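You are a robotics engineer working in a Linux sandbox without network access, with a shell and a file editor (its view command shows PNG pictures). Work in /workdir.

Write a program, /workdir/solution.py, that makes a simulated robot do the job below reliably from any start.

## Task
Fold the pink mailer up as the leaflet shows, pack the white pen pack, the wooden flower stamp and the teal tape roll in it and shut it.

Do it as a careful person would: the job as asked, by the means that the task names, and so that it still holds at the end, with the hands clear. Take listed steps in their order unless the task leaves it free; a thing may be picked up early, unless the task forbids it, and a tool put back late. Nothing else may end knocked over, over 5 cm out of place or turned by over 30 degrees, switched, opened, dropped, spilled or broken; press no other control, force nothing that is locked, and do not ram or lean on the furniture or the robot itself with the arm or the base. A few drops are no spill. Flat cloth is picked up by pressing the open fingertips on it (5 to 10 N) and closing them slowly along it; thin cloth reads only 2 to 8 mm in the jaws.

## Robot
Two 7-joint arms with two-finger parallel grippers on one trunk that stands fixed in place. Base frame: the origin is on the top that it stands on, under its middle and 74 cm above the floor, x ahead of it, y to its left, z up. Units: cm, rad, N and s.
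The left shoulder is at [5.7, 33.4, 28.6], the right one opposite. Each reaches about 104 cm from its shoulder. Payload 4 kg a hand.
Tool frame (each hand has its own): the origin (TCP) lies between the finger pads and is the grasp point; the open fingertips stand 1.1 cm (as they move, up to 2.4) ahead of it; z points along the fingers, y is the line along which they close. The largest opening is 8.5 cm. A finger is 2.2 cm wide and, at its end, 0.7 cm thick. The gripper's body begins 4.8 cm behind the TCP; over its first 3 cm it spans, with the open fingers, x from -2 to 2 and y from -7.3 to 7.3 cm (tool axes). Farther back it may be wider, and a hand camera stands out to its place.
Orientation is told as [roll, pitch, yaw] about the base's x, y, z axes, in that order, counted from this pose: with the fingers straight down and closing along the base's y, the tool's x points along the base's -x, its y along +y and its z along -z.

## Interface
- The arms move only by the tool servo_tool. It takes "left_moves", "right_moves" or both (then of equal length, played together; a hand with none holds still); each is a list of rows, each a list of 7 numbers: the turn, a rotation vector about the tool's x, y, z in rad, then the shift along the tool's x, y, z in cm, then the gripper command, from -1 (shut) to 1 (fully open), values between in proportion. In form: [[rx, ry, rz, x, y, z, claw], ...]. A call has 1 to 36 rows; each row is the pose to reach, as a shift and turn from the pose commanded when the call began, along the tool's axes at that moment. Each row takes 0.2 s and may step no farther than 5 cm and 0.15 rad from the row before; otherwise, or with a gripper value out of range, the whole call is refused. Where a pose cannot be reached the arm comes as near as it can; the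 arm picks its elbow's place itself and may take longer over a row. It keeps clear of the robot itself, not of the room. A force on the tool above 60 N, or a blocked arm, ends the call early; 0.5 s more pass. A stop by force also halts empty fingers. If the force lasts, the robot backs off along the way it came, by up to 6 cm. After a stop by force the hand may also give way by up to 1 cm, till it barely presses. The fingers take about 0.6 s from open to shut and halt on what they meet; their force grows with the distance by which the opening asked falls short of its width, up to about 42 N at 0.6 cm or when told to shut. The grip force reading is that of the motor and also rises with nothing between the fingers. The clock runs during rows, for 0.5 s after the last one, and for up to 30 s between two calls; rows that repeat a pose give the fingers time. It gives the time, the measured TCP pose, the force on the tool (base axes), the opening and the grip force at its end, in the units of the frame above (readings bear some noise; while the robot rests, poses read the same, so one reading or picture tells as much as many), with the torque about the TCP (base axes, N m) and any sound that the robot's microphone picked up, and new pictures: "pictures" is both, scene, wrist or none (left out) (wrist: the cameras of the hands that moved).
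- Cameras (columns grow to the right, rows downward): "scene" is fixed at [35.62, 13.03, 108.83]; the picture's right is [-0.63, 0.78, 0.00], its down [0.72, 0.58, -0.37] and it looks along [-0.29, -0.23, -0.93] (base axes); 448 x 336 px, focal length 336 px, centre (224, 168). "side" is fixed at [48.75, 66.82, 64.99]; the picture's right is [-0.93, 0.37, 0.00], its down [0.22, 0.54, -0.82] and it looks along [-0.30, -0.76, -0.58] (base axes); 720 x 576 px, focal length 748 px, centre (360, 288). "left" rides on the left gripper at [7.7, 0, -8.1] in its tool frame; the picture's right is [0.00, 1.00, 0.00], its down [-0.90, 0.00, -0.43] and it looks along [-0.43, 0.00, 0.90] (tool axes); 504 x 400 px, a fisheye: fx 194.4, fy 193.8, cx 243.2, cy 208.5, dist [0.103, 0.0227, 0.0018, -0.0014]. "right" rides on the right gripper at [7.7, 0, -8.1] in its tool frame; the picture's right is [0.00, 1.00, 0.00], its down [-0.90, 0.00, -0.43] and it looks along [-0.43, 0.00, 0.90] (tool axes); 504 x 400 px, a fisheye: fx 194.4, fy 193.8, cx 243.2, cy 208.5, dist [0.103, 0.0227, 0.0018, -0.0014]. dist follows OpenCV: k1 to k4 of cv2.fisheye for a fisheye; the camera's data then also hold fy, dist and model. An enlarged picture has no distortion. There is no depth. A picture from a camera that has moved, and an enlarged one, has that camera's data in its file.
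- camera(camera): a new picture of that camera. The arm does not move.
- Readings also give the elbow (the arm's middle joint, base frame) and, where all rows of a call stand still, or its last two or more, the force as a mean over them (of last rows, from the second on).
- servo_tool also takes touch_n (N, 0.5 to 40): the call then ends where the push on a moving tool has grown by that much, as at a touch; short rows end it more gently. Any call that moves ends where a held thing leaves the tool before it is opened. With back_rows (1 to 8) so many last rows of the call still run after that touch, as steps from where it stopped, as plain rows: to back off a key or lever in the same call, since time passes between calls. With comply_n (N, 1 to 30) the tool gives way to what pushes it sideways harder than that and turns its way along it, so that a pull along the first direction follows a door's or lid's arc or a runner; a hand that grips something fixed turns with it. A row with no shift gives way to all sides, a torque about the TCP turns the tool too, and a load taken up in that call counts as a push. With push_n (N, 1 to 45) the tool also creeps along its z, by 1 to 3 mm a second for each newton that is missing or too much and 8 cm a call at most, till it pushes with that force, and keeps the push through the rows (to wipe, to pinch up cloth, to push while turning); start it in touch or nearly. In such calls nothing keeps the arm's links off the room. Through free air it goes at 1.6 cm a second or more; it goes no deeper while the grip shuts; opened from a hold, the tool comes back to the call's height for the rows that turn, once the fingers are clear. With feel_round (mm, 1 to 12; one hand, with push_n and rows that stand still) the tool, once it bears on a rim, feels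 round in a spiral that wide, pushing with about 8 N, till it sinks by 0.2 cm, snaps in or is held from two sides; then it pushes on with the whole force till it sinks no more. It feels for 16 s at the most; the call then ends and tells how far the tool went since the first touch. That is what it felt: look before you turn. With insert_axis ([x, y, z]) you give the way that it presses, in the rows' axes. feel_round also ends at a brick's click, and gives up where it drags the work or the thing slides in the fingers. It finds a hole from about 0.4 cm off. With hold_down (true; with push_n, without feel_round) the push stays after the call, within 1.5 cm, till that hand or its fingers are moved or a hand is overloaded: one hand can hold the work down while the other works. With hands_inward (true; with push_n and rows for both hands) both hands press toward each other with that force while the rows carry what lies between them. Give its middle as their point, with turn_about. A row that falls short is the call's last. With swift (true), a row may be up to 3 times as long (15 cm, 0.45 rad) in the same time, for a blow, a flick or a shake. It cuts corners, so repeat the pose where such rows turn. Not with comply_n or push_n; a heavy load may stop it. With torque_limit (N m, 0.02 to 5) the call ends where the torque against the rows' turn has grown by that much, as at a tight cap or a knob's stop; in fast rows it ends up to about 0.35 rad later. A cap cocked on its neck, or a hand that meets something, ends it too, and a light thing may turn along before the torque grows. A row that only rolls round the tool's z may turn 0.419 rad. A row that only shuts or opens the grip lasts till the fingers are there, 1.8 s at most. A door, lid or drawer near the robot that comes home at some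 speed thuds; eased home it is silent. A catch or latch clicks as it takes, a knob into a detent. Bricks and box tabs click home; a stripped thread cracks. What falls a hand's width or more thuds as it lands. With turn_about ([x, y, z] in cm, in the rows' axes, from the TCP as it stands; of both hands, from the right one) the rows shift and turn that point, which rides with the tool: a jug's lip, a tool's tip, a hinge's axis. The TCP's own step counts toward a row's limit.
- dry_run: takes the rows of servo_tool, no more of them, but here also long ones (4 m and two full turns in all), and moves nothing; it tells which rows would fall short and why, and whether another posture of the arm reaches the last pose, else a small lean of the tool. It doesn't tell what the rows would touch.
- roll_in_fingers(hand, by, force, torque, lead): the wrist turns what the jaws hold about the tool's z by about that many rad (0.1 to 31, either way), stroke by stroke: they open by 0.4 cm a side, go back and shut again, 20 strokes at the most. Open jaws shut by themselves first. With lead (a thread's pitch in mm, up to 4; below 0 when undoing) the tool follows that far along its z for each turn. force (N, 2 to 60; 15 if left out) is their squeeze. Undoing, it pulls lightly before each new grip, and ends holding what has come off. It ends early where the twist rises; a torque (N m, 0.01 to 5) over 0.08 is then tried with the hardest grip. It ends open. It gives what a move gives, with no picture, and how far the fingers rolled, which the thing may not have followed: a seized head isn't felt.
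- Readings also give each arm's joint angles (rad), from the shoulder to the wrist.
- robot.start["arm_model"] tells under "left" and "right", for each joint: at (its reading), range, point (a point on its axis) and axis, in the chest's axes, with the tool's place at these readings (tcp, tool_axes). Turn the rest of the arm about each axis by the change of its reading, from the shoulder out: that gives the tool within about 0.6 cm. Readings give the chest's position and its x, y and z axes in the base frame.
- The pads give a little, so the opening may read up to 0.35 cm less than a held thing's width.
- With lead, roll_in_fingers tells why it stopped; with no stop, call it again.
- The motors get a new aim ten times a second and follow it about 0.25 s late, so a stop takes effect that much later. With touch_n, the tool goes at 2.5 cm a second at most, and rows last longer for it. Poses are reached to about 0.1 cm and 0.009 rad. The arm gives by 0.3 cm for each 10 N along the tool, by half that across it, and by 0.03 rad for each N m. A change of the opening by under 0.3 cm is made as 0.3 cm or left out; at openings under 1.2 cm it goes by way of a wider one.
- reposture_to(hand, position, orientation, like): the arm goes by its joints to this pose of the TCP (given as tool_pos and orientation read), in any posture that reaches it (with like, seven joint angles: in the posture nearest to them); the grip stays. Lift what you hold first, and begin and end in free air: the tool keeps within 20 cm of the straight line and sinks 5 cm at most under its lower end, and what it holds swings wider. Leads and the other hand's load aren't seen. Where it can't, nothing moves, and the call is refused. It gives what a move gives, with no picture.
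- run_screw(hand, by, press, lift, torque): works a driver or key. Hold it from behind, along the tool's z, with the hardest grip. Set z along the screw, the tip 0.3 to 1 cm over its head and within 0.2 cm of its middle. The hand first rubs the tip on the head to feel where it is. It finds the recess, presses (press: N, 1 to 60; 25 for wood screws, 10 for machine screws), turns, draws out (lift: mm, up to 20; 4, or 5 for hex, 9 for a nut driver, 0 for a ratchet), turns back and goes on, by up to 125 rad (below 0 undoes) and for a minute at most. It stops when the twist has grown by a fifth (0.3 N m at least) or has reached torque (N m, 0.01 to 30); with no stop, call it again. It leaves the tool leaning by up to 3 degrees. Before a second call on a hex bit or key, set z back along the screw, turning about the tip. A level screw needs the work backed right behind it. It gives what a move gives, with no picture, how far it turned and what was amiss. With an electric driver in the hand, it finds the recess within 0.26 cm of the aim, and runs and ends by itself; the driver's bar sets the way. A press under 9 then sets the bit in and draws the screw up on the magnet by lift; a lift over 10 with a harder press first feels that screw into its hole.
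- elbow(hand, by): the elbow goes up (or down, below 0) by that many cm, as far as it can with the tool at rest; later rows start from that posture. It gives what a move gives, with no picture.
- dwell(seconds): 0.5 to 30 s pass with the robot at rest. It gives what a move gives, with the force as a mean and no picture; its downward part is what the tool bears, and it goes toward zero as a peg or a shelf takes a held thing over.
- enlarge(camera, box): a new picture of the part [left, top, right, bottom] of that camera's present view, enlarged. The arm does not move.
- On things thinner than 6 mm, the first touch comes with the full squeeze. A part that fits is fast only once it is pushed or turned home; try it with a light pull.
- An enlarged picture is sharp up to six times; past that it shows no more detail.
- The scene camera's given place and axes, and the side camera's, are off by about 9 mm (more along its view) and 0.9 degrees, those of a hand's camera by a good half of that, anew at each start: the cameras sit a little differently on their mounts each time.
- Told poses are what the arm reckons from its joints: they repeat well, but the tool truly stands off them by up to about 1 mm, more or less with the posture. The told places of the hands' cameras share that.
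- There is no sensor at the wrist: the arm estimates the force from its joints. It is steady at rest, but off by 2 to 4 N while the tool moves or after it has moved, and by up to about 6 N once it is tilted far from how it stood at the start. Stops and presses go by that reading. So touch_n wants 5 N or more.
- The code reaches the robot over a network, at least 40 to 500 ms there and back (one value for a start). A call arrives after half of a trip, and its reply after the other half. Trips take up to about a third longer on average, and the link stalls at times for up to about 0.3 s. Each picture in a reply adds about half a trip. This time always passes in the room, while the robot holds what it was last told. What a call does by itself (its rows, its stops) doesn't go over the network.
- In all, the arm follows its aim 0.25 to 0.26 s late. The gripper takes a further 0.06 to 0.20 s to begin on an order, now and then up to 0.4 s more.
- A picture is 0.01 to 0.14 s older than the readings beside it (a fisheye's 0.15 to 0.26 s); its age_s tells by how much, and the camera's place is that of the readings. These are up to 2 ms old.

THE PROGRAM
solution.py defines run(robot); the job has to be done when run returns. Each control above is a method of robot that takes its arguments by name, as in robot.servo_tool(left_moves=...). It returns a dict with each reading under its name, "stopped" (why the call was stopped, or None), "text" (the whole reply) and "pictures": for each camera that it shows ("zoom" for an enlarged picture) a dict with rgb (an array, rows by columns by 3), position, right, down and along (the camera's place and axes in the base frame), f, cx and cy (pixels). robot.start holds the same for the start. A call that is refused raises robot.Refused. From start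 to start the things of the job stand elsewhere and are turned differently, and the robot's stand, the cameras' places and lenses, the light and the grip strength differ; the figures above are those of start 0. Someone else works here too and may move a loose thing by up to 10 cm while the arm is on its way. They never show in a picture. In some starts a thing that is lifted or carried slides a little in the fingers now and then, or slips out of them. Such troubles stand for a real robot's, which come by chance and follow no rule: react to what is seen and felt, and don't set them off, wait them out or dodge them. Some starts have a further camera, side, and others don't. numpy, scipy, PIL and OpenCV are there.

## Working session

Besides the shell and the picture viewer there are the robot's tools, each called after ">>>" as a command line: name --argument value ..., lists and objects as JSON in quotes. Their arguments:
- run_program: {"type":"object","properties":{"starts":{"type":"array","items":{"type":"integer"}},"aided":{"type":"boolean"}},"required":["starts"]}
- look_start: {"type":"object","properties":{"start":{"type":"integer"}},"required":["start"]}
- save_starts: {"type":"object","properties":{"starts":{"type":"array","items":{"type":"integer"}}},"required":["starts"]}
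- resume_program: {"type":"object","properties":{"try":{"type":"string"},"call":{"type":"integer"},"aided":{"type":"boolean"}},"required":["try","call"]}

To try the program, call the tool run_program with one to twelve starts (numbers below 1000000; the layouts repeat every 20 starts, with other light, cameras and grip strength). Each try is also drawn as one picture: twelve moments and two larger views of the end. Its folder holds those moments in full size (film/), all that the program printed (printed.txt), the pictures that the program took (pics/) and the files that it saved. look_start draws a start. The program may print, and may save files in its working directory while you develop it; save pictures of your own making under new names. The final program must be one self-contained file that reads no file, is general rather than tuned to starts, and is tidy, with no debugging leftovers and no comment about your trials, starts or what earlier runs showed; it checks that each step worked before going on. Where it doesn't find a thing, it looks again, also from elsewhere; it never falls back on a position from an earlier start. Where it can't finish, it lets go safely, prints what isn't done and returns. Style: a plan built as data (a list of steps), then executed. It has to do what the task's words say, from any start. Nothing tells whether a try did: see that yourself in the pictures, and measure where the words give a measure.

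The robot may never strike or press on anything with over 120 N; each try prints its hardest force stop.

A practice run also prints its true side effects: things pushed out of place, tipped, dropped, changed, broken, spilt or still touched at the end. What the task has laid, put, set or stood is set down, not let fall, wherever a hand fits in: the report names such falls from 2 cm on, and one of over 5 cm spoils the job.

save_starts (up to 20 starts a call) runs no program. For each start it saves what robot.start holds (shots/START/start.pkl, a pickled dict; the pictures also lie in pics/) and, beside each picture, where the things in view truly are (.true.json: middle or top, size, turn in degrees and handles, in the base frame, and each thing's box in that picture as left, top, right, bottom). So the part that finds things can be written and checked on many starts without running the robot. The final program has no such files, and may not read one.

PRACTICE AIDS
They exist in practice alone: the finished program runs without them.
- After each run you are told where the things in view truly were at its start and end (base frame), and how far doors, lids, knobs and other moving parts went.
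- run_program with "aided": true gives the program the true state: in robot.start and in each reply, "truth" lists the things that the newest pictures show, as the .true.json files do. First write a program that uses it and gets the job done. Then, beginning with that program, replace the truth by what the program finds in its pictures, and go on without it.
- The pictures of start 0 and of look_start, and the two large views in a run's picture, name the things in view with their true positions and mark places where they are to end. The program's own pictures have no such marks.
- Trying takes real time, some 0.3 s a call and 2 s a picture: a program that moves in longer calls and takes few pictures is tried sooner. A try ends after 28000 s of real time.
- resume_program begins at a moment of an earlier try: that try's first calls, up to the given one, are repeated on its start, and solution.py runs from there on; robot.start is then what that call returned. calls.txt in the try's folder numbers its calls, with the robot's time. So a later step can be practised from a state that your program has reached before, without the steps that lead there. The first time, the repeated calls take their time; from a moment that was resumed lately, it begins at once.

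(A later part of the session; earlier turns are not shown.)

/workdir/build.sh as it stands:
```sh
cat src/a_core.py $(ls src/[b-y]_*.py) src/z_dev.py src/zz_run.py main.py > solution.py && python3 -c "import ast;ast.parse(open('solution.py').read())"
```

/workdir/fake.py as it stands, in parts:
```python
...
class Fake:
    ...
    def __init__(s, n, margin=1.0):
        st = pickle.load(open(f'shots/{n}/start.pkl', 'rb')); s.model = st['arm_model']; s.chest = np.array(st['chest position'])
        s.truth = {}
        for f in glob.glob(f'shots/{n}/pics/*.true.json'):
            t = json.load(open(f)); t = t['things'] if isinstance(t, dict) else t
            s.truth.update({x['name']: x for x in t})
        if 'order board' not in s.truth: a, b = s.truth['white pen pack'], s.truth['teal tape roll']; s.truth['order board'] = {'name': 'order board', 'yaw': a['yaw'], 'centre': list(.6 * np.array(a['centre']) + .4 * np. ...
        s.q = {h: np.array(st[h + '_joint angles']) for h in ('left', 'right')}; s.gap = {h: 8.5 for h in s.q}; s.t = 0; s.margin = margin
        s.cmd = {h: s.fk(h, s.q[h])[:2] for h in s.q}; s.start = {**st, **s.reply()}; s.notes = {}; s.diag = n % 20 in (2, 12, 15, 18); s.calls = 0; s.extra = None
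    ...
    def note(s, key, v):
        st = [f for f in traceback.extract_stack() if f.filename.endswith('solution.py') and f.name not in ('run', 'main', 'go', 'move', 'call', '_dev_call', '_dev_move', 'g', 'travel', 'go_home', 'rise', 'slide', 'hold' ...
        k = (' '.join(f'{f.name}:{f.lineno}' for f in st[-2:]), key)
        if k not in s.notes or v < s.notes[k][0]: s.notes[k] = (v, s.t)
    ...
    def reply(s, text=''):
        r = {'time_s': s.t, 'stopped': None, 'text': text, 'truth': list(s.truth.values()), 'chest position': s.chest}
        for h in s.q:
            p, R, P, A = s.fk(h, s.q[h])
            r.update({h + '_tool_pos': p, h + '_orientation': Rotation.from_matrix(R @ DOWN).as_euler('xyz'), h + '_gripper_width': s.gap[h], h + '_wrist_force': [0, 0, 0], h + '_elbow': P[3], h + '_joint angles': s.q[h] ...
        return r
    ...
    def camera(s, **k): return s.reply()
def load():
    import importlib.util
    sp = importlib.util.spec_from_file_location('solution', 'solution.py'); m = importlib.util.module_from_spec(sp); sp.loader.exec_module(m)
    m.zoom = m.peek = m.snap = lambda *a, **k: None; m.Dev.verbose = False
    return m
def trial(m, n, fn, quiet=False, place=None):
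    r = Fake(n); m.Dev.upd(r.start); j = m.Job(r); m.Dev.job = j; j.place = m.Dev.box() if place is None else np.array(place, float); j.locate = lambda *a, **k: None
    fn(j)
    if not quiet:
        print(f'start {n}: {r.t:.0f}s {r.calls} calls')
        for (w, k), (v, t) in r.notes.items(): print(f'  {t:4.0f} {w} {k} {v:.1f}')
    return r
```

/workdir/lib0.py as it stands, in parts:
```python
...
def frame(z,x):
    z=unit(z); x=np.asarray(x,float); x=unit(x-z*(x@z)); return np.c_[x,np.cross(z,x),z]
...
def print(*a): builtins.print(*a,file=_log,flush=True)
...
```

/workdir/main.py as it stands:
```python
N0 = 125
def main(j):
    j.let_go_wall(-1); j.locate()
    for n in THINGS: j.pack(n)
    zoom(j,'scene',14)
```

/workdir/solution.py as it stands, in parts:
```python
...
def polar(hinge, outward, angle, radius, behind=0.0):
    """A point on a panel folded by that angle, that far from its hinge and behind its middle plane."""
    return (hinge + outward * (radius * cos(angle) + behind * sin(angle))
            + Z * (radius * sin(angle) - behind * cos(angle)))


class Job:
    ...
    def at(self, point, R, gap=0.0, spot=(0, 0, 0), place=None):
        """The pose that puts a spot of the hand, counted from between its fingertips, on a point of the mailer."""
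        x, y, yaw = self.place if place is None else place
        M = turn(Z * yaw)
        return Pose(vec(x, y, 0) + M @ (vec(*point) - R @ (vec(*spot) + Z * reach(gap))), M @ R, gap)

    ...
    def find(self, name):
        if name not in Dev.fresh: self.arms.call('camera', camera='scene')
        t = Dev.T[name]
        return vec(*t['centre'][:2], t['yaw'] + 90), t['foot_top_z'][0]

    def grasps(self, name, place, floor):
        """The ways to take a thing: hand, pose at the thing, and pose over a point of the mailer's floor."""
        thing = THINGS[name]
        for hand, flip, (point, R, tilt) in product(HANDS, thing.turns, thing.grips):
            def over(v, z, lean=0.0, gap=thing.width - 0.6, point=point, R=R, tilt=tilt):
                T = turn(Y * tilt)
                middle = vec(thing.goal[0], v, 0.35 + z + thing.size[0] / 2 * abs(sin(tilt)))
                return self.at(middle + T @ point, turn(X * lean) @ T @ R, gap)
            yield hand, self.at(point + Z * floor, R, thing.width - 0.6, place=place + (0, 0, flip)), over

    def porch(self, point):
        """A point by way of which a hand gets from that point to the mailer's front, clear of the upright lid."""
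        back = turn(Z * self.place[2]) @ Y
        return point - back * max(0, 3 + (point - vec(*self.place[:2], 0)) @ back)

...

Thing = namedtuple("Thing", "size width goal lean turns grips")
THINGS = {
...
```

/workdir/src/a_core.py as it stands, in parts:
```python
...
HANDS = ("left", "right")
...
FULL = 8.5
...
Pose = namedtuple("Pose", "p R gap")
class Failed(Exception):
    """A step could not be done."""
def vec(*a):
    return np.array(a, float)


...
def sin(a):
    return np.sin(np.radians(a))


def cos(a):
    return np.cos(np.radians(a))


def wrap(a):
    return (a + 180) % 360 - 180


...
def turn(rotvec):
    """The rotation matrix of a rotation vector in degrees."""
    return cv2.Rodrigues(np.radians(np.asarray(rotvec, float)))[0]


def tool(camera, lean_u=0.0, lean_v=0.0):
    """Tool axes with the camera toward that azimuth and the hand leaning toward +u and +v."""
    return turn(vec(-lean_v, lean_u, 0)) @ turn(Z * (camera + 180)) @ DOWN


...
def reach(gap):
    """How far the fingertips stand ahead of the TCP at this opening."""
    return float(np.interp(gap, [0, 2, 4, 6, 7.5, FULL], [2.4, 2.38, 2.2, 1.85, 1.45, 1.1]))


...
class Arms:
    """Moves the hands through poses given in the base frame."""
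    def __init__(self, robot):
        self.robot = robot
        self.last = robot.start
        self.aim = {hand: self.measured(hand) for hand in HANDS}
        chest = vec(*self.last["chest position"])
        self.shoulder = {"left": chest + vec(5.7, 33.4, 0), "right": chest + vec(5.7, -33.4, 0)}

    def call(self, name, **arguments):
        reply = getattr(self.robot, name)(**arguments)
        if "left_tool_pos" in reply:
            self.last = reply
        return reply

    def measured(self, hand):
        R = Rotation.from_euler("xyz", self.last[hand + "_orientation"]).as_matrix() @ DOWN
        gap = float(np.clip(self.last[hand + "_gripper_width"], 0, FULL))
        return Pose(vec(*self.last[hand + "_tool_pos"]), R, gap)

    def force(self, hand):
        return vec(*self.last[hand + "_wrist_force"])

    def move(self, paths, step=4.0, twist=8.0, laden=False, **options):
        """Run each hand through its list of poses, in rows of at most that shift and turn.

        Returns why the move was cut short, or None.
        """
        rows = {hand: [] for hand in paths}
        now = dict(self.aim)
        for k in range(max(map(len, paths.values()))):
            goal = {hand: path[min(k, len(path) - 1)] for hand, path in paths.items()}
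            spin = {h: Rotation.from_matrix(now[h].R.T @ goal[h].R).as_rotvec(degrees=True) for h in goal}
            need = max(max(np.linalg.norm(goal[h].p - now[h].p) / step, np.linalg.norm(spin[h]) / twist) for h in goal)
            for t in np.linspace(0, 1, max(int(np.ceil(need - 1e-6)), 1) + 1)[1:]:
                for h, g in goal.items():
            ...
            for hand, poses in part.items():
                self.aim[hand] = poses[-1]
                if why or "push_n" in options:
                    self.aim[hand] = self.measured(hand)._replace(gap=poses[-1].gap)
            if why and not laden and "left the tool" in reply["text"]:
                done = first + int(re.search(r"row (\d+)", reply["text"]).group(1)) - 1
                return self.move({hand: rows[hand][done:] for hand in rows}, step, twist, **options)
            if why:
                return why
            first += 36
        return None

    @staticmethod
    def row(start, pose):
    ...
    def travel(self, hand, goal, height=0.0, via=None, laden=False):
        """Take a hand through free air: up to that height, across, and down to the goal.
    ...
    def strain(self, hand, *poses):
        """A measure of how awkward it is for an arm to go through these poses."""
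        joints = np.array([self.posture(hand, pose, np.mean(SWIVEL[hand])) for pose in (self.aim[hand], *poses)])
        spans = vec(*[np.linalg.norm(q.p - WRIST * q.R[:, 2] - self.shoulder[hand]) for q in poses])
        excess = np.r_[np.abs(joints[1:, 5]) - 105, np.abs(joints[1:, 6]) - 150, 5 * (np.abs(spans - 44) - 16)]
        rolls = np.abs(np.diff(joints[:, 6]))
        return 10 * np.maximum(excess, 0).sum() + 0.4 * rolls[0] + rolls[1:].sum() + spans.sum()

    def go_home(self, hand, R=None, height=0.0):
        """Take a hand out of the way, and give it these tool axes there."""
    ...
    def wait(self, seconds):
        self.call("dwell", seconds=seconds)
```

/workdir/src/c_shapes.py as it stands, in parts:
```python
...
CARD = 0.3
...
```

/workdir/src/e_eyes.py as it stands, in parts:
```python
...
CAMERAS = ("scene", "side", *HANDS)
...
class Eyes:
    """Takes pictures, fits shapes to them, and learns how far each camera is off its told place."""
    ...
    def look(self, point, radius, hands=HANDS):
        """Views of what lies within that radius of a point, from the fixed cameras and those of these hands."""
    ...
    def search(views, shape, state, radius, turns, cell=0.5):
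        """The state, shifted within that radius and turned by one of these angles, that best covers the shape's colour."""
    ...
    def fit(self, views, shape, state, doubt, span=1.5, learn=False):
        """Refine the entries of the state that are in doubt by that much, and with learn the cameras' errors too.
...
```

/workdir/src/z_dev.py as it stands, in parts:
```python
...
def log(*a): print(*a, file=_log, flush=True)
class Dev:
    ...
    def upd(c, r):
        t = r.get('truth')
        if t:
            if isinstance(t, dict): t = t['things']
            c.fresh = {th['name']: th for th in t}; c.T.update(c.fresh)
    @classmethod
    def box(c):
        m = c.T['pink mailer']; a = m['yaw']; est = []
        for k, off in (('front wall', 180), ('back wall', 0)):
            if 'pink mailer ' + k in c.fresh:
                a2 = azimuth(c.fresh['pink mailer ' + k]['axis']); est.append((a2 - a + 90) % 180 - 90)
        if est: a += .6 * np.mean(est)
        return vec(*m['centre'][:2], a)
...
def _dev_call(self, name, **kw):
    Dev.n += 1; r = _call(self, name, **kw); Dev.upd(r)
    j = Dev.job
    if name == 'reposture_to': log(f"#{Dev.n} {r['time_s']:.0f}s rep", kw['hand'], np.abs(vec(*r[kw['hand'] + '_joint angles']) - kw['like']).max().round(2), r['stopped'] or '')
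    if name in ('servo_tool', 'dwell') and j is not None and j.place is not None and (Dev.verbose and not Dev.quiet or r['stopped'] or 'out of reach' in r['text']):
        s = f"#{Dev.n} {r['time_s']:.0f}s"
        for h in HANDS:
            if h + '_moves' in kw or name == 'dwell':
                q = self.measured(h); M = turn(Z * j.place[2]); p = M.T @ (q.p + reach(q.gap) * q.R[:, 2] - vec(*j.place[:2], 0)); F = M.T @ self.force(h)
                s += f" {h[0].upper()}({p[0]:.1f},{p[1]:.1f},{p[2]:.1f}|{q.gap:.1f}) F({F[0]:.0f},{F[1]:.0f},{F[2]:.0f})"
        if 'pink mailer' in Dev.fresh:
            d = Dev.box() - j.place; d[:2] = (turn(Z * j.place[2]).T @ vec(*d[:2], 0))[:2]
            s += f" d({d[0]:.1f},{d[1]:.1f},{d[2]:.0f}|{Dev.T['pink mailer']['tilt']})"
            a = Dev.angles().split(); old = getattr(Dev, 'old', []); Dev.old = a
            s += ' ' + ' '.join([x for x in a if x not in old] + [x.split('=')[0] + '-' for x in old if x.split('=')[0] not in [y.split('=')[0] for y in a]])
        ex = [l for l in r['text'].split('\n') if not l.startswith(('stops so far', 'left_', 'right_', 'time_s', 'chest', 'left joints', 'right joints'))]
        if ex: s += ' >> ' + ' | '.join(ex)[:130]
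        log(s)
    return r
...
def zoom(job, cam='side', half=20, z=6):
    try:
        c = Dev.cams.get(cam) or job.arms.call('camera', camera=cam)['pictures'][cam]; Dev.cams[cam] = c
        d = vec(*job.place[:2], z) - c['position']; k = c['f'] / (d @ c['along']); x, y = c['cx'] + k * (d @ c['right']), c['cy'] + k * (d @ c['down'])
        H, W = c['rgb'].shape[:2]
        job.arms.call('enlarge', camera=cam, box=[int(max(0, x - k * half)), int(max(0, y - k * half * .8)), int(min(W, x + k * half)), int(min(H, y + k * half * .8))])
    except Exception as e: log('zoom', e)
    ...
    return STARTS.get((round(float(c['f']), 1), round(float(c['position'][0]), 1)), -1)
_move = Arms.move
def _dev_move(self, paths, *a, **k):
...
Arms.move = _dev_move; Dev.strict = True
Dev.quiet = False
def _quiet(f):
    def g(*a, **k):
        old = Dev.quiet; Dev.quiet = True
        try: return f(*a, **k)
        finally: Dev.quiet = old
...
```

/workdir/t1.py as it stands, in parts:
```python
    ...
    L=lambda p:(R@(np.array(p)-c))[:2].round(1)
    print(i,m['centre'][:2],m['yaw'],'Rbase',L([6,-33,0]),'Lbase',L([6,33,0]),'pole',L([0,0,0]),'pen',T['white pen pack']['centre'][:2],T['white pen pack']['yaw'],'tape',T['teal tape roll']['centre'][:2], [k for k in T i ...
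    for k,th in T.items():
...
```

```bash
cd /workdir && cp src/m_job.py v/m_job_old.py && cat > src/m_job.py <<'E'


# ---------------------------------------------------------------- the job

OTHER = {"left": "right", "right": "left"}
WORKER = {1: "left", -1: "right"}
NAIL = vec(-1.1, 0, 0)
LOOKOUT = {"left": (31, 2, 20), "right": (31, -24, 20)}
PARK = {"left": (46, 36, 26), "right": (44, -36, 22)}
BENCH = {"crease": (31, -19, 75), "back": (24, -19, 68), 1: (27, -20, 78), -1: (26, -8, 104), "pack": (26, -11, 96)}


def polar(hinge, outward, angle, radius, behind=0.0):
    """A point on a panel folded by that angle, that far from its hinge and behind its middle plane."""
    return (hinge + outward * (radius * cos(angle) + behind * sin(angle))
            + Z * (radius * sin(angle) - behind * cos(angle)))


def place_of(state):
    return vec(state["x"], state["y"], state["yaw"])


def apart(a, b):
    """Roughly how far a thing's parts move between two places."""
    return np.hypot(np.linalg.norm(vec(*a)[:2] - b[:2]), 0.2 * wrap(a[2] - b[2]))


def require(condition, otherwise):
    if not condition:
        raise Failed(otherwise)


class Job:
    """The steps of the job, and what is known of the mailer as they go."""

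    def __init__(self, robot):
        self.arms = Arms(robot)
        self.eyes = Eyes(self.arms)
        self.state = {"x": 22.0, "y": -5.0, "yaw": 0.0}
        self.pressing = None
        self.pinching = None

    # ------------------------------------------------------------ poses and small moves

    @property
    def place(self):
        return place_of(self.state)

    def point(self, point, place=None):
        """A point of the mailer in the base frame."""
        x, y, yaw = self.place if place is None else place
        return vec(x, y, 0) + turn(Z * yaw) @ vec(*point)

    def at(self, point, R, gap=0.0, spot=(0, 0, 0), place=None):
        """The pose that puts a spot of the hand, counted from between its fingertips, on a point of the mailer."""
        place = self.place if place is None else place
        return Pose(self.point(point - R @ (vec(*spot) + Z * reach(gap)), place), turn(Z * place[2]) @ R, gap)

    def where(self, hand, spot=(0, 0, 0)):
        """Where that spot of a hand is in the mailer's frame."""
        q = self.arms.measured(hand)
        return turn(-Z * self.place[2]) @ (q.p + q.R @ (vec(*spot) + Z * reach(q.gap)) - self.point(0 * Z))

    def swung(self, pose, pivot, rotvec):
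        """A pose turned about a point of the mailer."""
        pivot, M = self.point(pivot), turn(turn(Z * self.place[2]) @ rotvec)
        return Pose(pivot + M @ (pose.p - pivot), M @ pose.R, pose.gap)

    def go(self, hand, *poses, **options):
        return self.arms.move({hand: list(poses)}, **options)

    def rise(self, hand, by, gap=None):
        q = self.arms.aim[hand]
        self.go(hand, Pose(q.p + Z * by, q.R, q.gap if gap is None else gap))

    def withdraw(self, hand, by):
        q = self.arms.aim[hand]
        self.go(hand, q._replace(p=q.p - by * q.R[:, 2]))

    def bearing(self, point, R, gap, above):
        """The pose at which the lowest corner of the spread fingertips is that far above a point."""
        return self.at(vec(*point) + Z * (above + 1.1 * abs(R[2, 0])), R, gap)

    def approach(self, hand, goal, height, **options):
        """Take a hand to a pose near the mailer, and follow the mailer if it has been moved meanwhile."""
        for _ in range(4):
            before = self.place
            self.arms.travel(hand, goal(), height)
            self.observe(**options)
            if apart(before, self.place) < 1.2:
                return
        raise Failed("the mailer does not lie still")

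    def press(self, hand, point, R, force, height, gap=FULL, **options):
        """Hold the mailer down at a point with spread fingertips."""
        if self.pressing == hand:
            return
        self.approach(hand, lambda: self.bearing(point, R, gap, 4), height, **options)
        self.go(hand, *[self.bearing(point, R, gap, z) for z in (2, 0.4, -0.1, -0.4)])
        q = self.arms.aim[hand]
        self.go(hand, *[q] * 4, push_n=force, hold_down=True, insert_axis=(-q.R[2]).tolist())
        self.pressing = hand
        self.observe()

    def release(self):
        """Take the hand that holds the mailer off it."""
        if self.pressing:
            hand, self.pressing = self.pressing, None
            self.rise(hand, 2.5)
            self.arms.aim[hand] = self.arms.measured(hand)._replace(gap=self.arms.aim[hand].gap)
        elif self.pinching:
            hand, self.pinching = self.pinching, None
            self.rise(hand, 0, 4)
            self.withdraw(hand, 7)

    def pinch(self, hand, pose):
        """Shut the fingers on a panel."""
        self.go(hand, pose)
        require(0.12 < self.arms.measured(hand).gap < 0.7, "the fingers missed the card")

    def slide(self, goal):
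        """Slide the mailer along the table by its pinched wall."""
        q, start = self.arms.aim[self.pinching], self.place
        way = vec(*(goal - start)[:2], wrap(goal[2] - start[2]))
        path = [self.swung(q, 0 * Z, Z * t * way[2]) for t in sin(np.linspace(0, 90, 6 + int(apart(goal, start)))) ** 2]
        shares = sin(np.linspace(0, 90, len(path))) ** 2
        self.go(self.pinching, *[q._replace(p=q.p + t * way * (1, 1, 0)) for q, t in zip(path, shares)], laden=True)
        self.state.update(zip(("x", "y", "yaw"), goal))

    # ------------------------------------------------------------ looking

    def observe(self, expected=(), learn=False, radius=12):
        """Measure the mailer's place and folds. Folds that were just made are tried at other angles too."""
        state = {**self.state, **dict(expected)}
        views = self.eyes.look(self.point((0, 6, 3)), 17 + radius)
        guesses = [state] + [{**state, name: a} for name in dict(expected) for a in range(0, 106, 15)]
        if not (self.pressing or self.pinching):
            sectors = range(-180, 180, 45) if learn else [0]
            guesses += [self.eyes.search(views, Mailer, state, radius, range(a - 24, a + 25, 4), radius / 24) for a in sectors]
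        doubt = {**{name: 6 for name in state}, "x": 3, "y": 3, "yaw": 10}
        fits = [self.eyes.fit(views, Mailer, guess, doubt, radius / 8, learn) for guess in guesses]
        best = max(fits, key=lambda fit: fit.support + (8 + 0.02 * fit.support) * (fit is fits[0]))
        require(best.support > 100, "the mailer is not to be seen")
        self.state, self.eyes.errors, self.eyes.trust = best.state, best.errors, best.trust
        return best

    def survey(self):
        """Find the flat mailer, and learn the cameras' errors from views of it with the hands in several poses."""
        self.arms.move({hand: [self.arms.aim[hand]._replace(p=vec(*LOOKOUT[hand]))] for hand in HANDS})
        self.observe(learn=True, radius=32)
        for hand in ("right", "left"):
            self.arms.go_home(hand, tool(0))
        self.observe(learn=True)

    # ------------------------------------------------------------ front and back wall

    def hold_floor(self):
        self.press("left", (-1.5, 0, CARD), tool(270, 0, 12), 32, 16, learn="front" not in self.state)

    def pry_front(self):
        """Raise the front wall by its free edge: a fingertip presses on the edge and follows its arc."""
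        hinge, R, length = vec(3, -5.15, CARD / 2), tool(270), 7.25

        def on(angle, radius, shift=0 * Z):
            return self.at(polar(hinge, -Y, angle, radius, CARD / 2) + shift, R, 0, NAIL)

        self.hold_floor()
        self.arms.travel("right", on(0, length + 0.8, 4 * Z), 14)
        self.go("right", *[on(0, length + r, z * Z) for r, z in ((0.8, 3), (0.8, 0.6), (0.8, -0.05), (0.4, -0.05))])
        free, radius = self.arms.force("right"), length - 0.6
        for _ in range(4):
            self.go("right", on(0, radius, -0.05 * Z), step=0.3)
            push = (free - self.arms.force("right")) @ turn(Z * self.place[2]) @ Y
            if push > 11:
                break
            radius -= min(0.45, (14 - push) / 18)
        edge = (hinge - self.where("right", NAIL))[1]
        arc = [on(a, edge - 0.3 * sin(a), Y * (edge - radius) * cos(a)) for a in (1, 3, 6, 10, 15, 20, 26, 33, 40, 48)]
        self.go("right", *arc)
        self.go("right", on(35, 10))
        self.observe({"front": 26})
        require(self.state["front"] > 15, "the front wall lies flat")

    def crease_back(self):
        """Break the back wall's crease: with that wall held flat, tilt the floor up by the front wall."""
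        R = tool(0, 0, -35)
        grip = polar(vec(3.5, -5.15, CARD / 2), -Y, 55, 4.2)
        self.hold_floor()
        under = [self.at((3.5, v, z), R, 4.5, (0, 2.25, 0)) for v, z in ((-15, 2.5), (-13.8, 0.75), (-12.5, 0.75), (-11.5, 0.8))]
        self.arms.travel("right", under[0])
        self.go("right", *under[1:], self.at(grip, R, 4.5), step=1.5)
        self.pinch("right", self.at(grip, R))
        self.release()
        self.pinching, self.state["front"] = "right", 55
        self.go("left", *[self.at(p, tool(270, 0, 12), FULL) for p in ((2, 3.5, 8), (12, 3.5, 14))])
        self.arms.go_home("left", tool(165))
        self.slide(BENCH["crease"])
        self.arms.travel("left", self.at((10, 8, 14), tool(90), FULL))
        self.press("left", (3, 10, CARD), tool(90), 20, 0)
        flat = self.arms.aim["right"]

        def tilted(angle):
            return self.swung(self.swung(flat, (0, -5.15, CARD / 2), X * 0.8 * angle), (0, 5.15, CARD / 2), -X * angle)

        self.go("right", *[tilted(a) for a in range(5, 81, 5)], laden=True)
        self.arms.wait(2)
        self.release()
        self.go("left", self.at((3, 14, 22), tool(90)), self.at((-2, 28, 22), tool(90)))
        self.go("right", *[tilted(a) for a in (*range(70, 0, -10), 3, 0)], laden=True)
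        self.slide(BENCH["back"])
        self.release()
        self.observe({"front": 33, "back": 40})
        require(self.state["back"] > 25, "the back wall lies flat")

    def raise_back(self):
        """Fold the back wall far over the floor, so that it springs back to upright."""
        def on(angle, radius, lean=30, u=0):
            return self.at(polar(vec(u, 5.15, CARD / 2), Y, angle, radius, CARD / 2), tool(90, 0, lean), 0, NAIL)

        R = tool(270, 0, -46)
        self.press("right", (1, -3.4, CARD), R, 25, 8)
        self.go("left", on(50, 27, 0, -4), on(30, 25.5, 0, -4), on(30, 22, 0, -4), on(42, 22.5, 0, -4),
                on(55, 22, 0, -4), on(65, 21, 5, -3), on(80, 20, 15, -2))
        self.go("left", on(88, 18, 20, -1), on(92, 14, 25), on(95, 10), on(100, 6), step=2)
        self.go("left", *[on(a, 6) for a in (115, 130, 140, 146, 150, 153, 155)])
        self.arms.wait(6)
        self.go("left", *[on(a, 6) for a in (130, 112, 100, 94, 88, 80)], on(65, 7), on(65, 8, 25, 19), on(75, 16, 0, 22))
        self.release()
        self.go("right", self.at((-2, -14, 8), R, FULL))
        self.arms.go_home("left", tool(350))
        self.observe({"front": 33, "back": 85})
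        require(self.state["back"] > 68, "the back wall does not stand")

    def hold_front(self, s):
        """Hold the front wall upright with one hand, where the other can work at the end s."""
        hand = OTHER[WORKER[s]]
        if self.pinching == hand:
            return
        if self.pinching:
            self.release()
            self.arms.go_home(WORKER[s], tool(10, 5, 30 * s))

        def on(radius, gap):
            angle = max(self.state["front"], 32)
            point = polar(vec(-6.2 * s, -5.15, 0.1), -Y, angle, radius)
            return self.at(point, turn(X * (90 - angle)) @ tool(90 - 90 * s, -6 * s), gap)

        self.approach(hand, lambda: on(9.5, 3.2), 10 if self.state["front"] < 50 else 14)
        self.go(hand, on(8.5, 3.2), on(3.8, 3.2))
        self.pinch(hand, on(3.8, 0))
        self.pinching = hand
        self.slide(BENCH[s])
        q, rest = self.arms.aim[hand], 90.5 - max(self.state["front"], 32)
        self.go(hand, *[self.swung(q, (0, -5.15, 0.1), -X * rest * sin(a) ** 2) for a in np.linspace(0, 90, int(rest / 6) + 2)])
        self.observe({"front": 90})
        require(self.state["front"] > 84 and apart(self.place, BENCH[s]) < 2, "the front wall is not held upright")

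    # ------------------------------------------------------------ the two ends

    def fold_ear(self, s, wall):
        """Fold a wall's ear far inward, so that it springs back to square."""
        hand, side = WORKER[s], 1 if wall == "back" else -1
        self.hold_front(s)

        def on(angle, radius):
            along, ahead = vec(s * cos(angle), -side * sin(angle), 0), vec(-s * sin(angle), -side * cos(angle), 0)
            point = vec(9 * s, 5.55 if side > 0 else -5.15, 1.7) + radius * along - ahead * (0.15 + 1.1 * abs(cos(angle)))
            return self.at(point, tool(270, 48 * s, -0.5 * max(angle - 135, 0) * (side > 0)), 0, (0, 0.75 * s, 0))

        arc = [(-15, 4.1), (5, 3.9), (25, 3.7), (45, 3.4), (70, 3.2), (90, 3.2), (105, 3.4), (120, 3.7), (135, 4), (150, 4.2), (161, 4.2)]
        self.arms.travel(hand, self.at((17 * s, 0, 3), tool(270, 48 * s)), 0 if self.where(hand)[2] < 5 else 14)
        self.go(hand, on(-22, 7), on(-33, 4.3), *[on(*p) for p in arc])
        self.arms.wait(4)
        self.go(hand, *[on(*p) for p in arc[:4:-1]], *[self.at(p, tool(270, 48 * s)) for p in ((14 * s, 2 * side, 2), (17 * s, 0, 3))])
        self.observe({(wall + " ear", s): 90})
        require(self.state[wall + " ear", s] > 78, "the ear stands out")

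    def right_back(self, s):
        """Push the back wall upright by the lid, if it has sunk back."""
        hand, R = WORKER[s], tool(270, 30 * s, 16)
        if self.state["back"] < 84:
            self.go(hand, *[self.at(p, R) for p in ((17 * s, 0, 8), (13 * s, 1, 18.5), (13 * s, 12, 18.5), (8 * s, 12, 14))])
            self.go(hand, *[self.at((7.5 * s, v, 14), R) for v in (10.5, 9.3, 8.3, 7.3, 6.5, 5.8, 5.3, 5.3, 5.6, 5.9, 6.2, 6.5, 6.8, 7.5, 9)])
            self.go(hand, self.at((13 * s, 9, 18.5), R), self.at((13 * s, 0, 18.5), R))
            self.observe({"back": 86})
        require(self.state["back"] > 82, "the back wall leans back")

    def roll_side(self, s):
        """Fold an end's wall up and its inner wall down over the ears, till the tab clicks into the floor."""
        hand, holder = WORKER[s], OTHER[WORKER[s]]

        def under(outer, bend, lean, radius=5.3, gap=0.0):
            corner = polar(polar(vec(9.33 * s, -0.5, CARD / 2), X * s, outer, 7.3), X * s, outer + bend / 2, 0.68)
            point = polar(corner, X * s, outer + bend, radius, CARD / 2)
            return self.at(point, tool(270, lean * s), gap, (0, s * (gap / 2 + 0.7), 0))

        def astride(lean, gap, z, tip=22.0, back=0.0):
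            return self.at((s * (9.45 + back), tip / 8 - 0.5, z), tool(270, lean * s, -tip), gap, (0, -s * gap / 2, 0))

        self.hold_front(s)
        level = self.arms.aim[holder]
        lift = [self.swung(level, (-13 * s, 0, 0), -Y * s * a) for a in (0, 0.5, 2, 4.5, 7, 8.5, 9)]
        self.go(hand, under(10, 0, 40, 10))
        self.go(holder, *lift[1:], laden=True)
        self.go(hand, under(12, 0, 40))
        self.go(holder, *lift[-2::-1], laden=True)
        self.observe({("outer", s): 12})
        require(self.state["outer", s] > 5, "the finger is not under the wall")
        self.arms.heard = ""
        self.go(hand, under(25, 15, 42), under(45, 28, 45), *[under(60, 42, 48, gap=g) for g in (0, 2, 4, 6, 7.3, 7.3)])
        self.go(hand, astride(48, 7.3, 6, 0, 4), astride(48, 7.3, 4.7, 0, 1.5), astride(48, 7.3, 3, 0))
        for pose in ((38, 6.3, 3, 0), (28, 5.1, 3, 5), (18, 3.8, 3, 10), (9, 2.9, 2.7, 16)):
            self.go(hand, astride(*pose))
        self.go(hand, astride(2, 2.6, 2.3), astride(0, 2.6, 1.9))
        self.go(hand, *[astride(0, gap, z) for gap, z in ((2.2, 2), (1.8, 2.15), (1.4, 2.3), (1, 2.45), (1, 2.6), (1, 2.75))])
        self.go(hand, *[astride(0, 1, z) for z in (2.2, 1.8, 1.5, 1.2, 1, 0.8)])
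        self.go(hand, astride(0, 1, 2.2)._replace(gap=3))
        self.rise(hand, 8)
        self.state.update({("top", s): 90, ("inner", s): 90, "back": 89})
        self.observe({("outer", s): 90})
        require(self.state["outer", s] > 84 and "click" in self.arms.heard, "the wall's tab is not home")

    # ------------------------------------------------------------ packing

    def set_down(self):
        """Leave the open box where both hands reach into it."""
        self.hold_front(-1)
        self.arms.go_home("right")
        self.slide(BENCH["pack"])
        self.release()
        self.observe()

    def find(self, name, hands=HANDS):
        t = Dev.T[name]
        self.eyes.look(vec(*t['centre']), 16, hands)
        t = Dev.T[name]
        Dev.record('item', name)
        return vec(*t['centre'][:2], t['yaw'] + 90), t['foot_top_z'][0]

    def grasps(self, name, place, floor):
        """The ways to take a thing: hand, pose at the thing, and pose over a point of the mailer's floor."""
        thing = THINGS[name]
        for hand, flip, (point, R, tilt) in product(HANDS, thing.turns, thing.grips):
            def over(v, z, lean=0.0, gap=thing.width - 0.6, point=point, R=R, tilt=tilt):
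                T = turn(Y * tilt)
                middle = vec(thing.goal[0], v, 0.35 + z + thing.size[0] / 2 * abs(sin(tilt)))
                return self.at(middle + T @ point, turn(X * lean) @ T @ R, gap)
            yield hand, self.at(point + Z * floor, R, thing.width - 0.6, place=place + (0, 0, flip)), over

    def porch(self, point):
        """A point by way of which a hand gets from that point to the mailer's front, clear of the upright lid."""
        back = turn(Z * self.place[2]) @ Y
        return point - back * max(0, 3 + (point - self.point(0 * Z)) @ back)

    def pack(self, name):
        thing, arms = THINGS[name], self.arms
        place, floor = self.find(name)
        hand, grip, over = min(self.grasps(name, place, floor), key=lambda g: arms.strain(g[0], g[1], g[2](0, 0)))
        arms.travel(OTHER[hand], arms.aim[OTHER[hand]]._replace(p=vec(*PARK[OTHER[hand]])), 14)
        wide = grip._replace(gap=thing.width + 2)
        arms.travel(hand, wide._replace(p=grip.p + 6 * Z, gap=FULL), 15, self.porch(grip.p))
        self.find(name)
        self.go(hand, wide._replace(p=grip.p + 1.5 * Z), wide)
        self.go(hand, grip)
        self.rise(hand, 4)
        self.observe()
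        arms.travel(hand, over(-1, 9, thing.lean), 15, self.porch(grip.p), laden=True)
        self.find(name, [hand])
        v = thing.goal[1]
        self.go(hand, over(max(v - 0.5, -0.6), 7, thing.lean), over(max(v - 0.5, -0.6), 3.6, thing.lean), over(v, 2.2))
        self.go(hand, over(v, 0), touch_n=8)
        self.rise(hand, 0, thing.width + 0.6)
        q = arms.aim[hand]
        self.go(hand, q._replace(p=q.p - 2.5 * q.R[:, 2]), *[over(*p, thing.lean, q.gap) for p in ((max(v - 1, -0.6), 4), (-1, 9), (-3, 10))])
        self.observe()
        self.find(name)

    # ------------------------------------------------------------ the lid

    def fold_wing(self, s):
        """Fold a wing of the lid far inward, so that it springs back to square."""
        hand = WORKER[s]

        def on(angle, radius=5.0, z=13.2):
            along, ahead = vec(s * cos(angle), -sin(angle), 0), vec(-s * sin(angle), -cos(angle), 0)
            R = tool(270, 18 * s, -8 - angle / 16)
            back = 0.15 + 1.1 * abs(ahead @ R[:, 0]) + 0.75 * abs(ahead @ R[:, 1])
            return self.at(vec(8.17 * s, 5.35 + 0.6 * max(0, -cos(angle)), z) + radius * along - ahead * back, R)

        if s < 0:
            self.arms.go_home(hand, None, 16)
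            self.hold_front(s)
        else:
            self.hold_rim()
        self.arms.travel(hand, on(-22, 5.5, 18.5), 16)
        self.go(hand, on(-22), *[on(a) for a in np.linspace(0, 153, 14)])
        self.arms.wait(4)
        self.go(hand, *[on(a) for a in np.linspace(153, 60, 9)], on(55, 8))
        self.observe({("wing", s): 90})
        require(self.state["wing", s] > 80, "the wing stands out")

    def hold_rim(self):
        if self.pinching:
            self.release()
            self.go("left", self.at((16, -8, 14), tool(200, 15), 3))
        if not self.pressing:
            self.arms.travel("right", self.at((-13, -0.3, 12), tool(180, -20), 7))
        self.press("right", (-9.7, -0.3, 7.3), tool(180, -20), 30, 0, 7)

    def crease_flap(self):
        """Break the flap's crease by turning it in a pinch."""
        def on(lid, flap, radius=4.3, gap=0.0):
            point = polar(polar(vec(4.5, 5.2, 7.48), Y, 90 + lid, 10.02), Y, 90 + lid + flap, radius)
            return self.at(point, tool(180, 0, -lid - flap), gap)

        self.hold_rim()
        lid, flap = self.state.get("lid", 0), self.state.get("flap", 0)
        self.arms.travel("left", on(lid, flap, 9, 6), 26)
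        self.go("left", on(lid, flap, gap=6))
        self.pinch("left", on(lid, flap))
        self.go("left", *[on(lid + t * (-35 - lid), flap + t * (92 - flap)) for t in np.linspace(0, 1, 11)])
        self.arms.wait(2)
        self.go("left", on(-20, 75), on(-8, 60), on(3, 50))
        self.go("left", on(3, 50, gap=2.5))
        self.go("left", on(3, 50, 9, 2.5), self.at((4.5, 0, 25.4), tool(180, 0, -30)))
        self.observe({"lid": 0, "flap": 49})
        require(self.state["flap"] > 35, "the flap is not creased")

    def shut_lid(self):
        """Cap the ridge between lid and flap with the two fingers, steer the flap in, and press the lid home."""
        gap = 5.0

        def cap(lid, flap, radius, off=0.0):
            R, normal = tool(180, 10, min(0, 34 - lid)), vec(0, cos(lid + flap), sin(lid + flap))
            off += 0.15 + 1.1 * abs(normal @ R[:, 0]) + 0.7 * max(0, normal @ R[:, 1])
            point = polar(polar(vec(1.8, 5.15, 7.48), Y, 90 + lid, 10.02), Y, 90 + lid + flap, radius, off)
            return self.at(point, R, gap, (0, -gap / 2, 0))

        def on_lid(v, z, lean):
            return self.at((1.8, v, z), tool(180, 10, -lean), gap, (0, gap / 2, 0))

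        self.hold_rim()
        self.go("left", cap(0, 50, 5.4, 3))
        self.go("left", cap(0, 50, 5.2), cap(1, 60, 5.1), cap(3, 70, 5), cap(5, 80, 4.8), cap(8, 90, 4.7), cap(18, 100, 4.6),
                cap(28, 110, 4.5), cap(38, 116, 4.4), cap(46, 116, 4.4), cap(54, 113, 4.3), cap(59, 111, 4.2), step=1)
        self.go("left", on_lid(-1.6, 10.4, 25), on_lid(-2.6, 9, 20), on_lid(-3.3, 8, 15), on_lid(-3.3, 7.5, 15), step=0.7)
        self.arms.wait(4)
        self.go("left", on_lid(-3.3, 9, 15), step=0.4)
        self.rise("left", 9)
        self.release()
        for hand in HANDS:
            self.arms.go_home(hand, None, 18)
        self.state["flap"] = 90
        self.observe({"lid": 90})
        require(self.state["lid"] > 85, "the lid is not shut")


Thing = namedtuple("Thing", "size width goal lean turns grips")
THINGS = {
    "wooden flower stamp": Thing((5.0, 3.8, 1.8), 5.0, (2.8, 2.85), 0, (0, 180), [(0.6 * Z, tool(270, 0, -15), -10)]),
    "teal tape roll": Thing((4.4, 4.4, 1.6), 4.4, (-3.2, 2.65), 0, range(0, 360, 20), [(0.6 * Z, tool(270, 0, -15), 10)]),
    "white pen pack": Thing((14.8, 4.4, 1.7), 4.4, (0, -1.5), 9, (0, 180),
                            [(vec(4.5 * s, 0, 0.7), tool(a), -13 * s) for s in (1, -1) for a in (0, 180)]),
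}

ENDS = ((1, "first"), (-1, "second"))
PLAN = [
    ("find the mailer", Job.survey),
    ("pry up the front wall", Job.pry_front),
    ("crease the back wall", Job.crease_back),
    ("stand the back wall up", Job.raise_back),
    *[step for s, end in ENDS for step in (
        (f"hold the front wall up for the {end} end", Job.hold_front, s),
        (f"fold in the {end} front ear", Job.fold_ear, s, "front"),
        (f"fold in the {end} back ear", Job.fold_ear, s, "back"),
        (f"right the back wall for the {end} end", Job.right_back, s),
        (f"roll the {end} side wall over its ears", Job.roll_side, s))],
    ("set the open box ready", Job.set_down),
    *[(f"pack the {name}", Job.pack, name) for name in THINGS],
    *[(f"fold in the {end} wing", Job.fold_wing, -s) for s, end in ENDS],
    ("crease the flap", Job.crease_flap),
    ("shut the lid", Job.shut_lid),
]
E
python3 - <<'E'
s=open('src/a_core.py').read()
s=s.replace('''        self.last = robot.start
''','''        self.last = robot.start
        self.heard = ""
''')
s=s.replace('''            self.last = reply
''','''            self.last = reply
        self.heard += " ".join(re.findall(r"heard: .*", reply["text"]))
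''')
s=s.replace('''        Returns why the move was cut short, or None.
''','''        Returns whether a touch that was asked for ended the move. Any other stop is a failure, except that
        card may slide off the fingers of a hand that is not laden.
''')
s=s.replace('''            if why:
                return why
            first += 36
        return None
''','''            if why and "touch_n" in options and "left the tool" not in reply["text"]:
                return True
            if why:
                raise Failed(why)
            first += 36
        return False
''')
open('src/a_core.py','w').write(s)
s=open('src/z_dev.py').read()
a=s.index('_move = Arms.move'); b=s.index('Dev.quiet = False')
s=s[:a]+s[b:]
s=s.replace("and j is not None and j.place is not None","and j is not None")
s+='''
import pickle as _pk
def tname(k):
    if isinstance(k, str): return 'pink mailer ' + {'front': 'front wall', 'back': 'back wall', 'lid': 'lid', 'flap': 'tuck flap'}[k]
    return 'pink mailer ' + ('right ' if k[1] > 0 else 'left ') + {'outer': 'outer wall', 'top': 'wall top', 'inner': 'inner wall', 'wing': 'lid wing'}.get(k[0], k[0])
_look = Eyes.look
def _dev_look(self, *a, **k):
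    Dev.seen = {}; Dev.views = _look(self, *a, **k); return Dev.views
Eyes.look = _dev_look
Dev.seen = {}; Dev.keep = True
def _record(kind, *info):
    if not Dev.keep: return
    V = [(CAMERAS[v.index], {**v.picture, 'rgb': cv2.imencode('.png', np.asarray(v.picture['rgb']))[1]}, v.mount) for v in Dev.views]
    j = Dev.job
    _pk.dump(dict(views=V, info=info, truth=Dev.seen, T=Dev.T, errors=j.eyes.errors, state=dict(j.state), step=Dev.tag, hands={h: tuple(j.arms.measured(h)) for h in HANDS}), open(f'o{Dev.n:03d}_{kind}.pkl', 'wb'))
Dev.record = _record
_observe = Job.observe
def _dev_observe(self, expected=(), *a, **k):
    before = dict(self.state); t0 = _time.process_time(); f = None
    try: f = _observe(self, expected, *a, **k)
    finally: _record('box', before, dict(expected), a, k, bool(self.pressing or self.pinching))
    s = f'  see#{Dev.n} n={f.support} {_time.process_time() - t0:.1f}s'
    if 'pink mailer' in Dev.seen:
        Dev.fresh = Dev.seen; d = self.place - Dev.box(); s += f' err({d[0]:.2f},{d[1]:.2f},{wrap(d[2]):.1f})'
        if apart(self.place, Dev.box()) > .3: s += ' POSE!'
    else: s += f' at {self.place}'
    for k, v in self.state.items():
        if k in ('x', 'y', 'yaw'): continue
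        t = Dev.seen.get(tname(k), {}).get('now'); short = ''.join(w[0] for w in tname(k).split()[2:])
        if k in dict(expected) or t is not None and abs(t - v) > 4 and k[0] != 'top' or t is None and abs(before.get(k, 0) - v) > 5: s += f' {short}={v:.0f}~{f.doubt.get(k, 0):.0f}/' + ('?' if t is None else f'{t:.0f}')
    log(s)
    return f
Job.observe = _dev_observe
def dump(j):
    return _pk.dumps(dict(job={k: v for k, v in vars(j).items() if k not in ('arms', 'eyes')}, errors=j.eyes.errors, trust=j.eyes.trust, aim={h: tuple(q) for h, q in j.arms.aim.items()}, T=Dev.T))
'''
s=s.replace("c.T.update(c.fresh)","c.T.update(c.fresh); c.seen.update(c.fresh)")
open('src/z_dev.py','w').write(s)
E
cat > src/zz_run.py <<'E'
SAVED = None; N0 = 0; FIRST = 0; LAST = 99
def steps(j, first, last=99):
    for k, (what, action, *args) in list(enumerate(PLAN))[first:last + 1]:
        Dev.tag = k; log(f'== {k} {what} #{Dev.n} {j.arms.last["time_s"]:.0f}s'); open(f's{k:02d}_{Dev.n}.state', 'wb').write(dump(j))
        j.attempt(action, *args) if hasattr(j, 'attempt') else action(j, *args)
    log('== END', Dev.n); open(f's99_{Dev.n}.state', 'wb').write(dump(j))
def main(j): steps(j, FIRST, LAST)
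def run(robot):
    Dev.upd(robot.start); t0 = _time.time(); Dev.n = N0
    if SAVED:
        robot.start['pictures'] = {c: robot.camera(camera=c)['pictures'][c] for c in ('scene', 'side')}; Dev.n += 2
    j = Job(robot); Dev.job = j
    if SAVED:
        d = _pk.loads(SAVED); vars(j).update(d['job']); j.eyes.errors, j.eyes.trust = d['errors'], d['trust']; j.arms.aim = {h: Pose(*q) for h, q in d['aim'].items()}; Dev.T = {**d['T'], **Dev.T}
    try:
        main(j)
    except Exception as e:
        log('FAIL', repr(e), [(f.name, f.lineno) for f in _tb.extract_tb(e.__traceback__)][3:8]); zoom(j); zoom(j, 'scene')
    log('real', _time.time() - t0)
E
cat > rs.py <<'E'
"""python3 rs.py TRY STEP [LAST]: write main.py that resumes before that step"""
import sys,glob,os
f=sorted(glob.glob(f'runs/{sys.argv[1]}*/s{int(sys.argv[2]):02d}_*.state'))[0]; n=int(f.split('_')[-1][:-6])
open('main.py','w').write(f"SAVED={open(f,'rb').read()!r}\nN0={n}; FIRST={sys.argv[2]}; LAST={sys.argv[3] if len(sys.argv)>3 else 99}\n"+(open(sys.argv[4]).read() if len(sys.argv)>4 else ''))
os.system('sh build.sh'); print(f.split('/')[1],n)
E
echo > main.py; sh build.sh
python3 - <<'E'
s=open('fake.py').read()
a=s.index('def trial(')
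s=s[:a]+'''def trial(m, n, fn, quiet=False, place=None):
    r = Fake(n); m.Dev.upd(r.start); j = m.Job(r); m.Dev.job = j; j.state.update(zip(('x', 'y', 'yaw'), m.Dev.box() if place is None else place))
    def observe(expected=(), **k):
        j.state.update(dict(expected))
        if ('back ear', 1) in dict(expected): j.state['back'] = 78
    j.observe = observe; j.eyes.look = lambda *a, **k: []; m.Dev.keep = False; m.require = lambda *a: None
    fn(j)
    if not quiet:
        print(f'start {n}: {r.t:.0f}s {r.calls} calls', sum('reposture' in k for w, k in r.notes), 'rep')
        for (w, k), (v, t) in r.notes.items():
            if 'reposture' not in k: print(f'  {t:4.0f} {w} {k} {v:.1f}')
    return r
'''
s=s.replace("'execute', 'attempt')","'execute', 'attempt', 'steps', 'approach', 'press', 'withdraw')")
open('fake.py','w').write(s)
E
cat > k1.py <<'E'
from fake import *
m=load()
def f(j):
    j.arms.robot.picking=True
    for what,a,*args in m.PLAN: a(j,*args)
for n in sys.argv[1:]: trial(m,int(n),f)
E
time python3 k1.py 7
```

```text
start 7: 513s 175 calls 12 rep
    39 pry_front:637 L.camera~R.box 0.9
    41 pry_front:637 L.camera~R.body 0.4
    41 pry_front:637 L.camera~R.knuckle 0.1
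    88 crease_back:663 L.body~R.knuckle 0.3
    92 crease_back:665 L.body~R.knuckle 0.3
    93 crease_back:666 L.body~R.knuckle 1.0
   165 hold_front:706 R joint6 5.0
   192 fold_ear:730 L joint4 0.6
   215 roll_side:762 R joint4 1.0
   218 roll_side:764 R joint4 1.0
   231 roll_side:772 L.body~R.camera 1.0
   309 roll_side:772 L.camera~R.body 1.0
real	0m4.089s
user	0m3.914s
sys	0m0.129s
```

```bash
cd /workdir && sed -i 's/1: (27, -20, 78)/1: (27.6, -19.7, 77.5)/' src/m_job.py && sh build.sh && python3 k1.py 7 | tail -7;  python3 k1.py 0 1 2 3 8 9 12 14 15 17 18 | grep -v -e 'pry_front.*L.camera~R' -e 'crease_back.*L.body~R.knuckle' -e 'roll_side.*L.*~R' -e 'R joint6 [45]'
```

```text
    41 pry_front:637 L.camera~R.knuckle 0.1
    88 crease_back:663 L.body~R.knuckle 0.3
    92 crease_back:665 L.body~R.knuckle 0.3
    93 crease_back:666 L.body~R.knuckle 1.0
   165 hold_front:706 R joint6 5.0
   231 roll_side:772 L.body~R.camera 1.0
   309 roll_side:772 L.camera~R.body 1.0
start 0: 531s 176 calls 12 rep
     3 survey:610 R joint7 7.3
   403 pack:819 R.knuckle~.base 1.0
start 1: 503s 174 calls 11 rep
    55 crease_back:648 L.body~R.upper -0.2
    57 crease_back:649 L.body~R.upper -0.3
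    59 crease_back:650 pinch:576 L.body~R.upper 0.3
    60 crease_back:651 L.body~R.upper -0.4
    61 crease_back:653 L.forearm~R.upper 0.6
start 2: 502s 174 calls 11 rep
     3 survey:610 R joint7 0.0
start 3: 528s 176 calls 12 rep
     3 survey:610 R joint7 3.0
    39 pry_front:630 R joint4 0.2
    40 pry_front:637 R joint4 0.0
start 8: 529s 176 calls 12 rep
     3 survey:610 R joint7 6.2
    31 pry_front:626 L.forearm~R.body 0.8
    33 pry_front:627 L.body~R.upper 0.9
    39 pry_front:630 L.body~R.upper 0.7
    40 pry_front:637 L.body~R.upper 0.7
    42 pry_front:637 L.forearm~R.forearm -0.6
    43 pry_front:638 L.forearm~R.forearm 1.0
    57 crease_back:648 L.body~R.upper 0.7
    58 crease_back:649 L.forearm~R.upper 0.7
    58 crease_back:649 L.body~R.upper 0.7
    60 crease_back:650 pinch:576 L.body~R.upper 0.9
    61 crease_back:651 L.forearm~R.upper 0.6
    65 crease_back:654 L.knuckle~R.white -1.6
    65 crease_back:654 L.knuckle~R.body -2.8
    66 crease_back:654 L.knuckle~R.forearm -0.2
    76 crease_back:655 L.knuckle~R.body -0.2
start 9: 505s 174 calls 11 rep
    30 pry_front:626 L.body~R.upper 0.5
    32 pry_front:627 L.body~R.upper -0.3
    33 pry_front:630 L.body~R.upper -0.3
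    39 pry_front:637 L.body~R.upper -0.2
    43 pry_front:638 L.body~R.upper 0.8
    56 crease_back:648 L.body~R.upper -2.7
    57 crease_back:649 L.body~R.upper -2.8
    59 crease_back:650 pinch:576 L.body~R.upper -2.0
    60 crease_back:651 L.body~R.upper -2.9
    62 crease_back:653 L.forearm~R.upper -2.2
    62 crease_back:653 L.body~R.upper -0.8
start 12: 506s 174 calls 11 rep
     2 survey:607 L joint1 0.0
     2 survey:607 left REACH -2.1
     4 survey:610 R joint7 1.1
    14 survey:610 left REACH -2.3
    14 survey:610 L joint1 0.0
start 14: 504s 174 calls 11 rep
    56 crease_back:648 L.body~R.upper -0.6
    57 crease_back:649 L.body~R.upper -0.6
    59 crease_back:650 pinch:576 L.body~R.upper 0.4
    60 crease_back:651 L.body~R.upper -0.7
    62 crease_back:653 L.forearm~R.upper -0.4
    62 crease_back:653 L.body~R.upper 1.0
   372 pack:825 L.upper~R.white 1.0
   372 pack:825 R.camera~.base 0.5
start 15: 502s 174 calls 11 rep
     3 survey:610 R joint7 6.3
start 17: 505s 174 calls 11 rep
    56 crease_back:648 L.body~R.upper -1.3
    58 crease_back:649 L.body~R.upper -1.3
    60 crease_back:650 pinch:576 L.body~R.upper -0.3
    61 crease_back:651 L.body~R.upper -1.4
    62 crease_back:653 L.forearm~R.upper -1.3
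    62 crease_back:653 L.body~R.upper -0.1
start 18: 506s 174 calls 11 rep
     1 survey:607 L joint7 0.0
     4 survey:610 R joint7 0.0
    14 survey:610 L joint7 0.0
```

```bash
cd /workdir; grep -l "def drag\|def shove\|def wipe" runs/*/solution.py | head; for d in runs/00[2-6]*; do echo $d; grep -n "push_n" $d/solution.py | cut -c1-170 | head -3; done
```

```text
runs/002_start7
runs/003_start2
57:                if r['stopped'] or e>0.8 or ea>0.08 or 'push_n' in kw: s.cmd[h]=(mp,mR); bad=True
90:    b.move(left=[(None,)]*6,push_n=12,hold_down=True,say='hold')
runs/004_start2
60:                if r['stopped'] or e>0.8 or ea>0.08 or 'push_n' in kw: s.cmd[h]=(mp,mR); bad=True
runs/005_start2
60:                if r['stopped'] or e>0.8 or ea>0.08 or 'push_n' in kw: s.cmd[h]=(mp,mR); bad=True
93:        b.move(right=[(None,)]*3+[edge(W(u,e[1],z),Rr) for z in np.arange(.1,2.5,.2)],push_n=5,insert_axis=[-1,0,0],say='pushaxis'); print(where()); b.state('pa')
runs/006_start2
60:                if r['stopped'] or e>0.8 or ea>0.08 or 'push_n' in kw: s.cmd[h]=(mp,mR); bad=True
```

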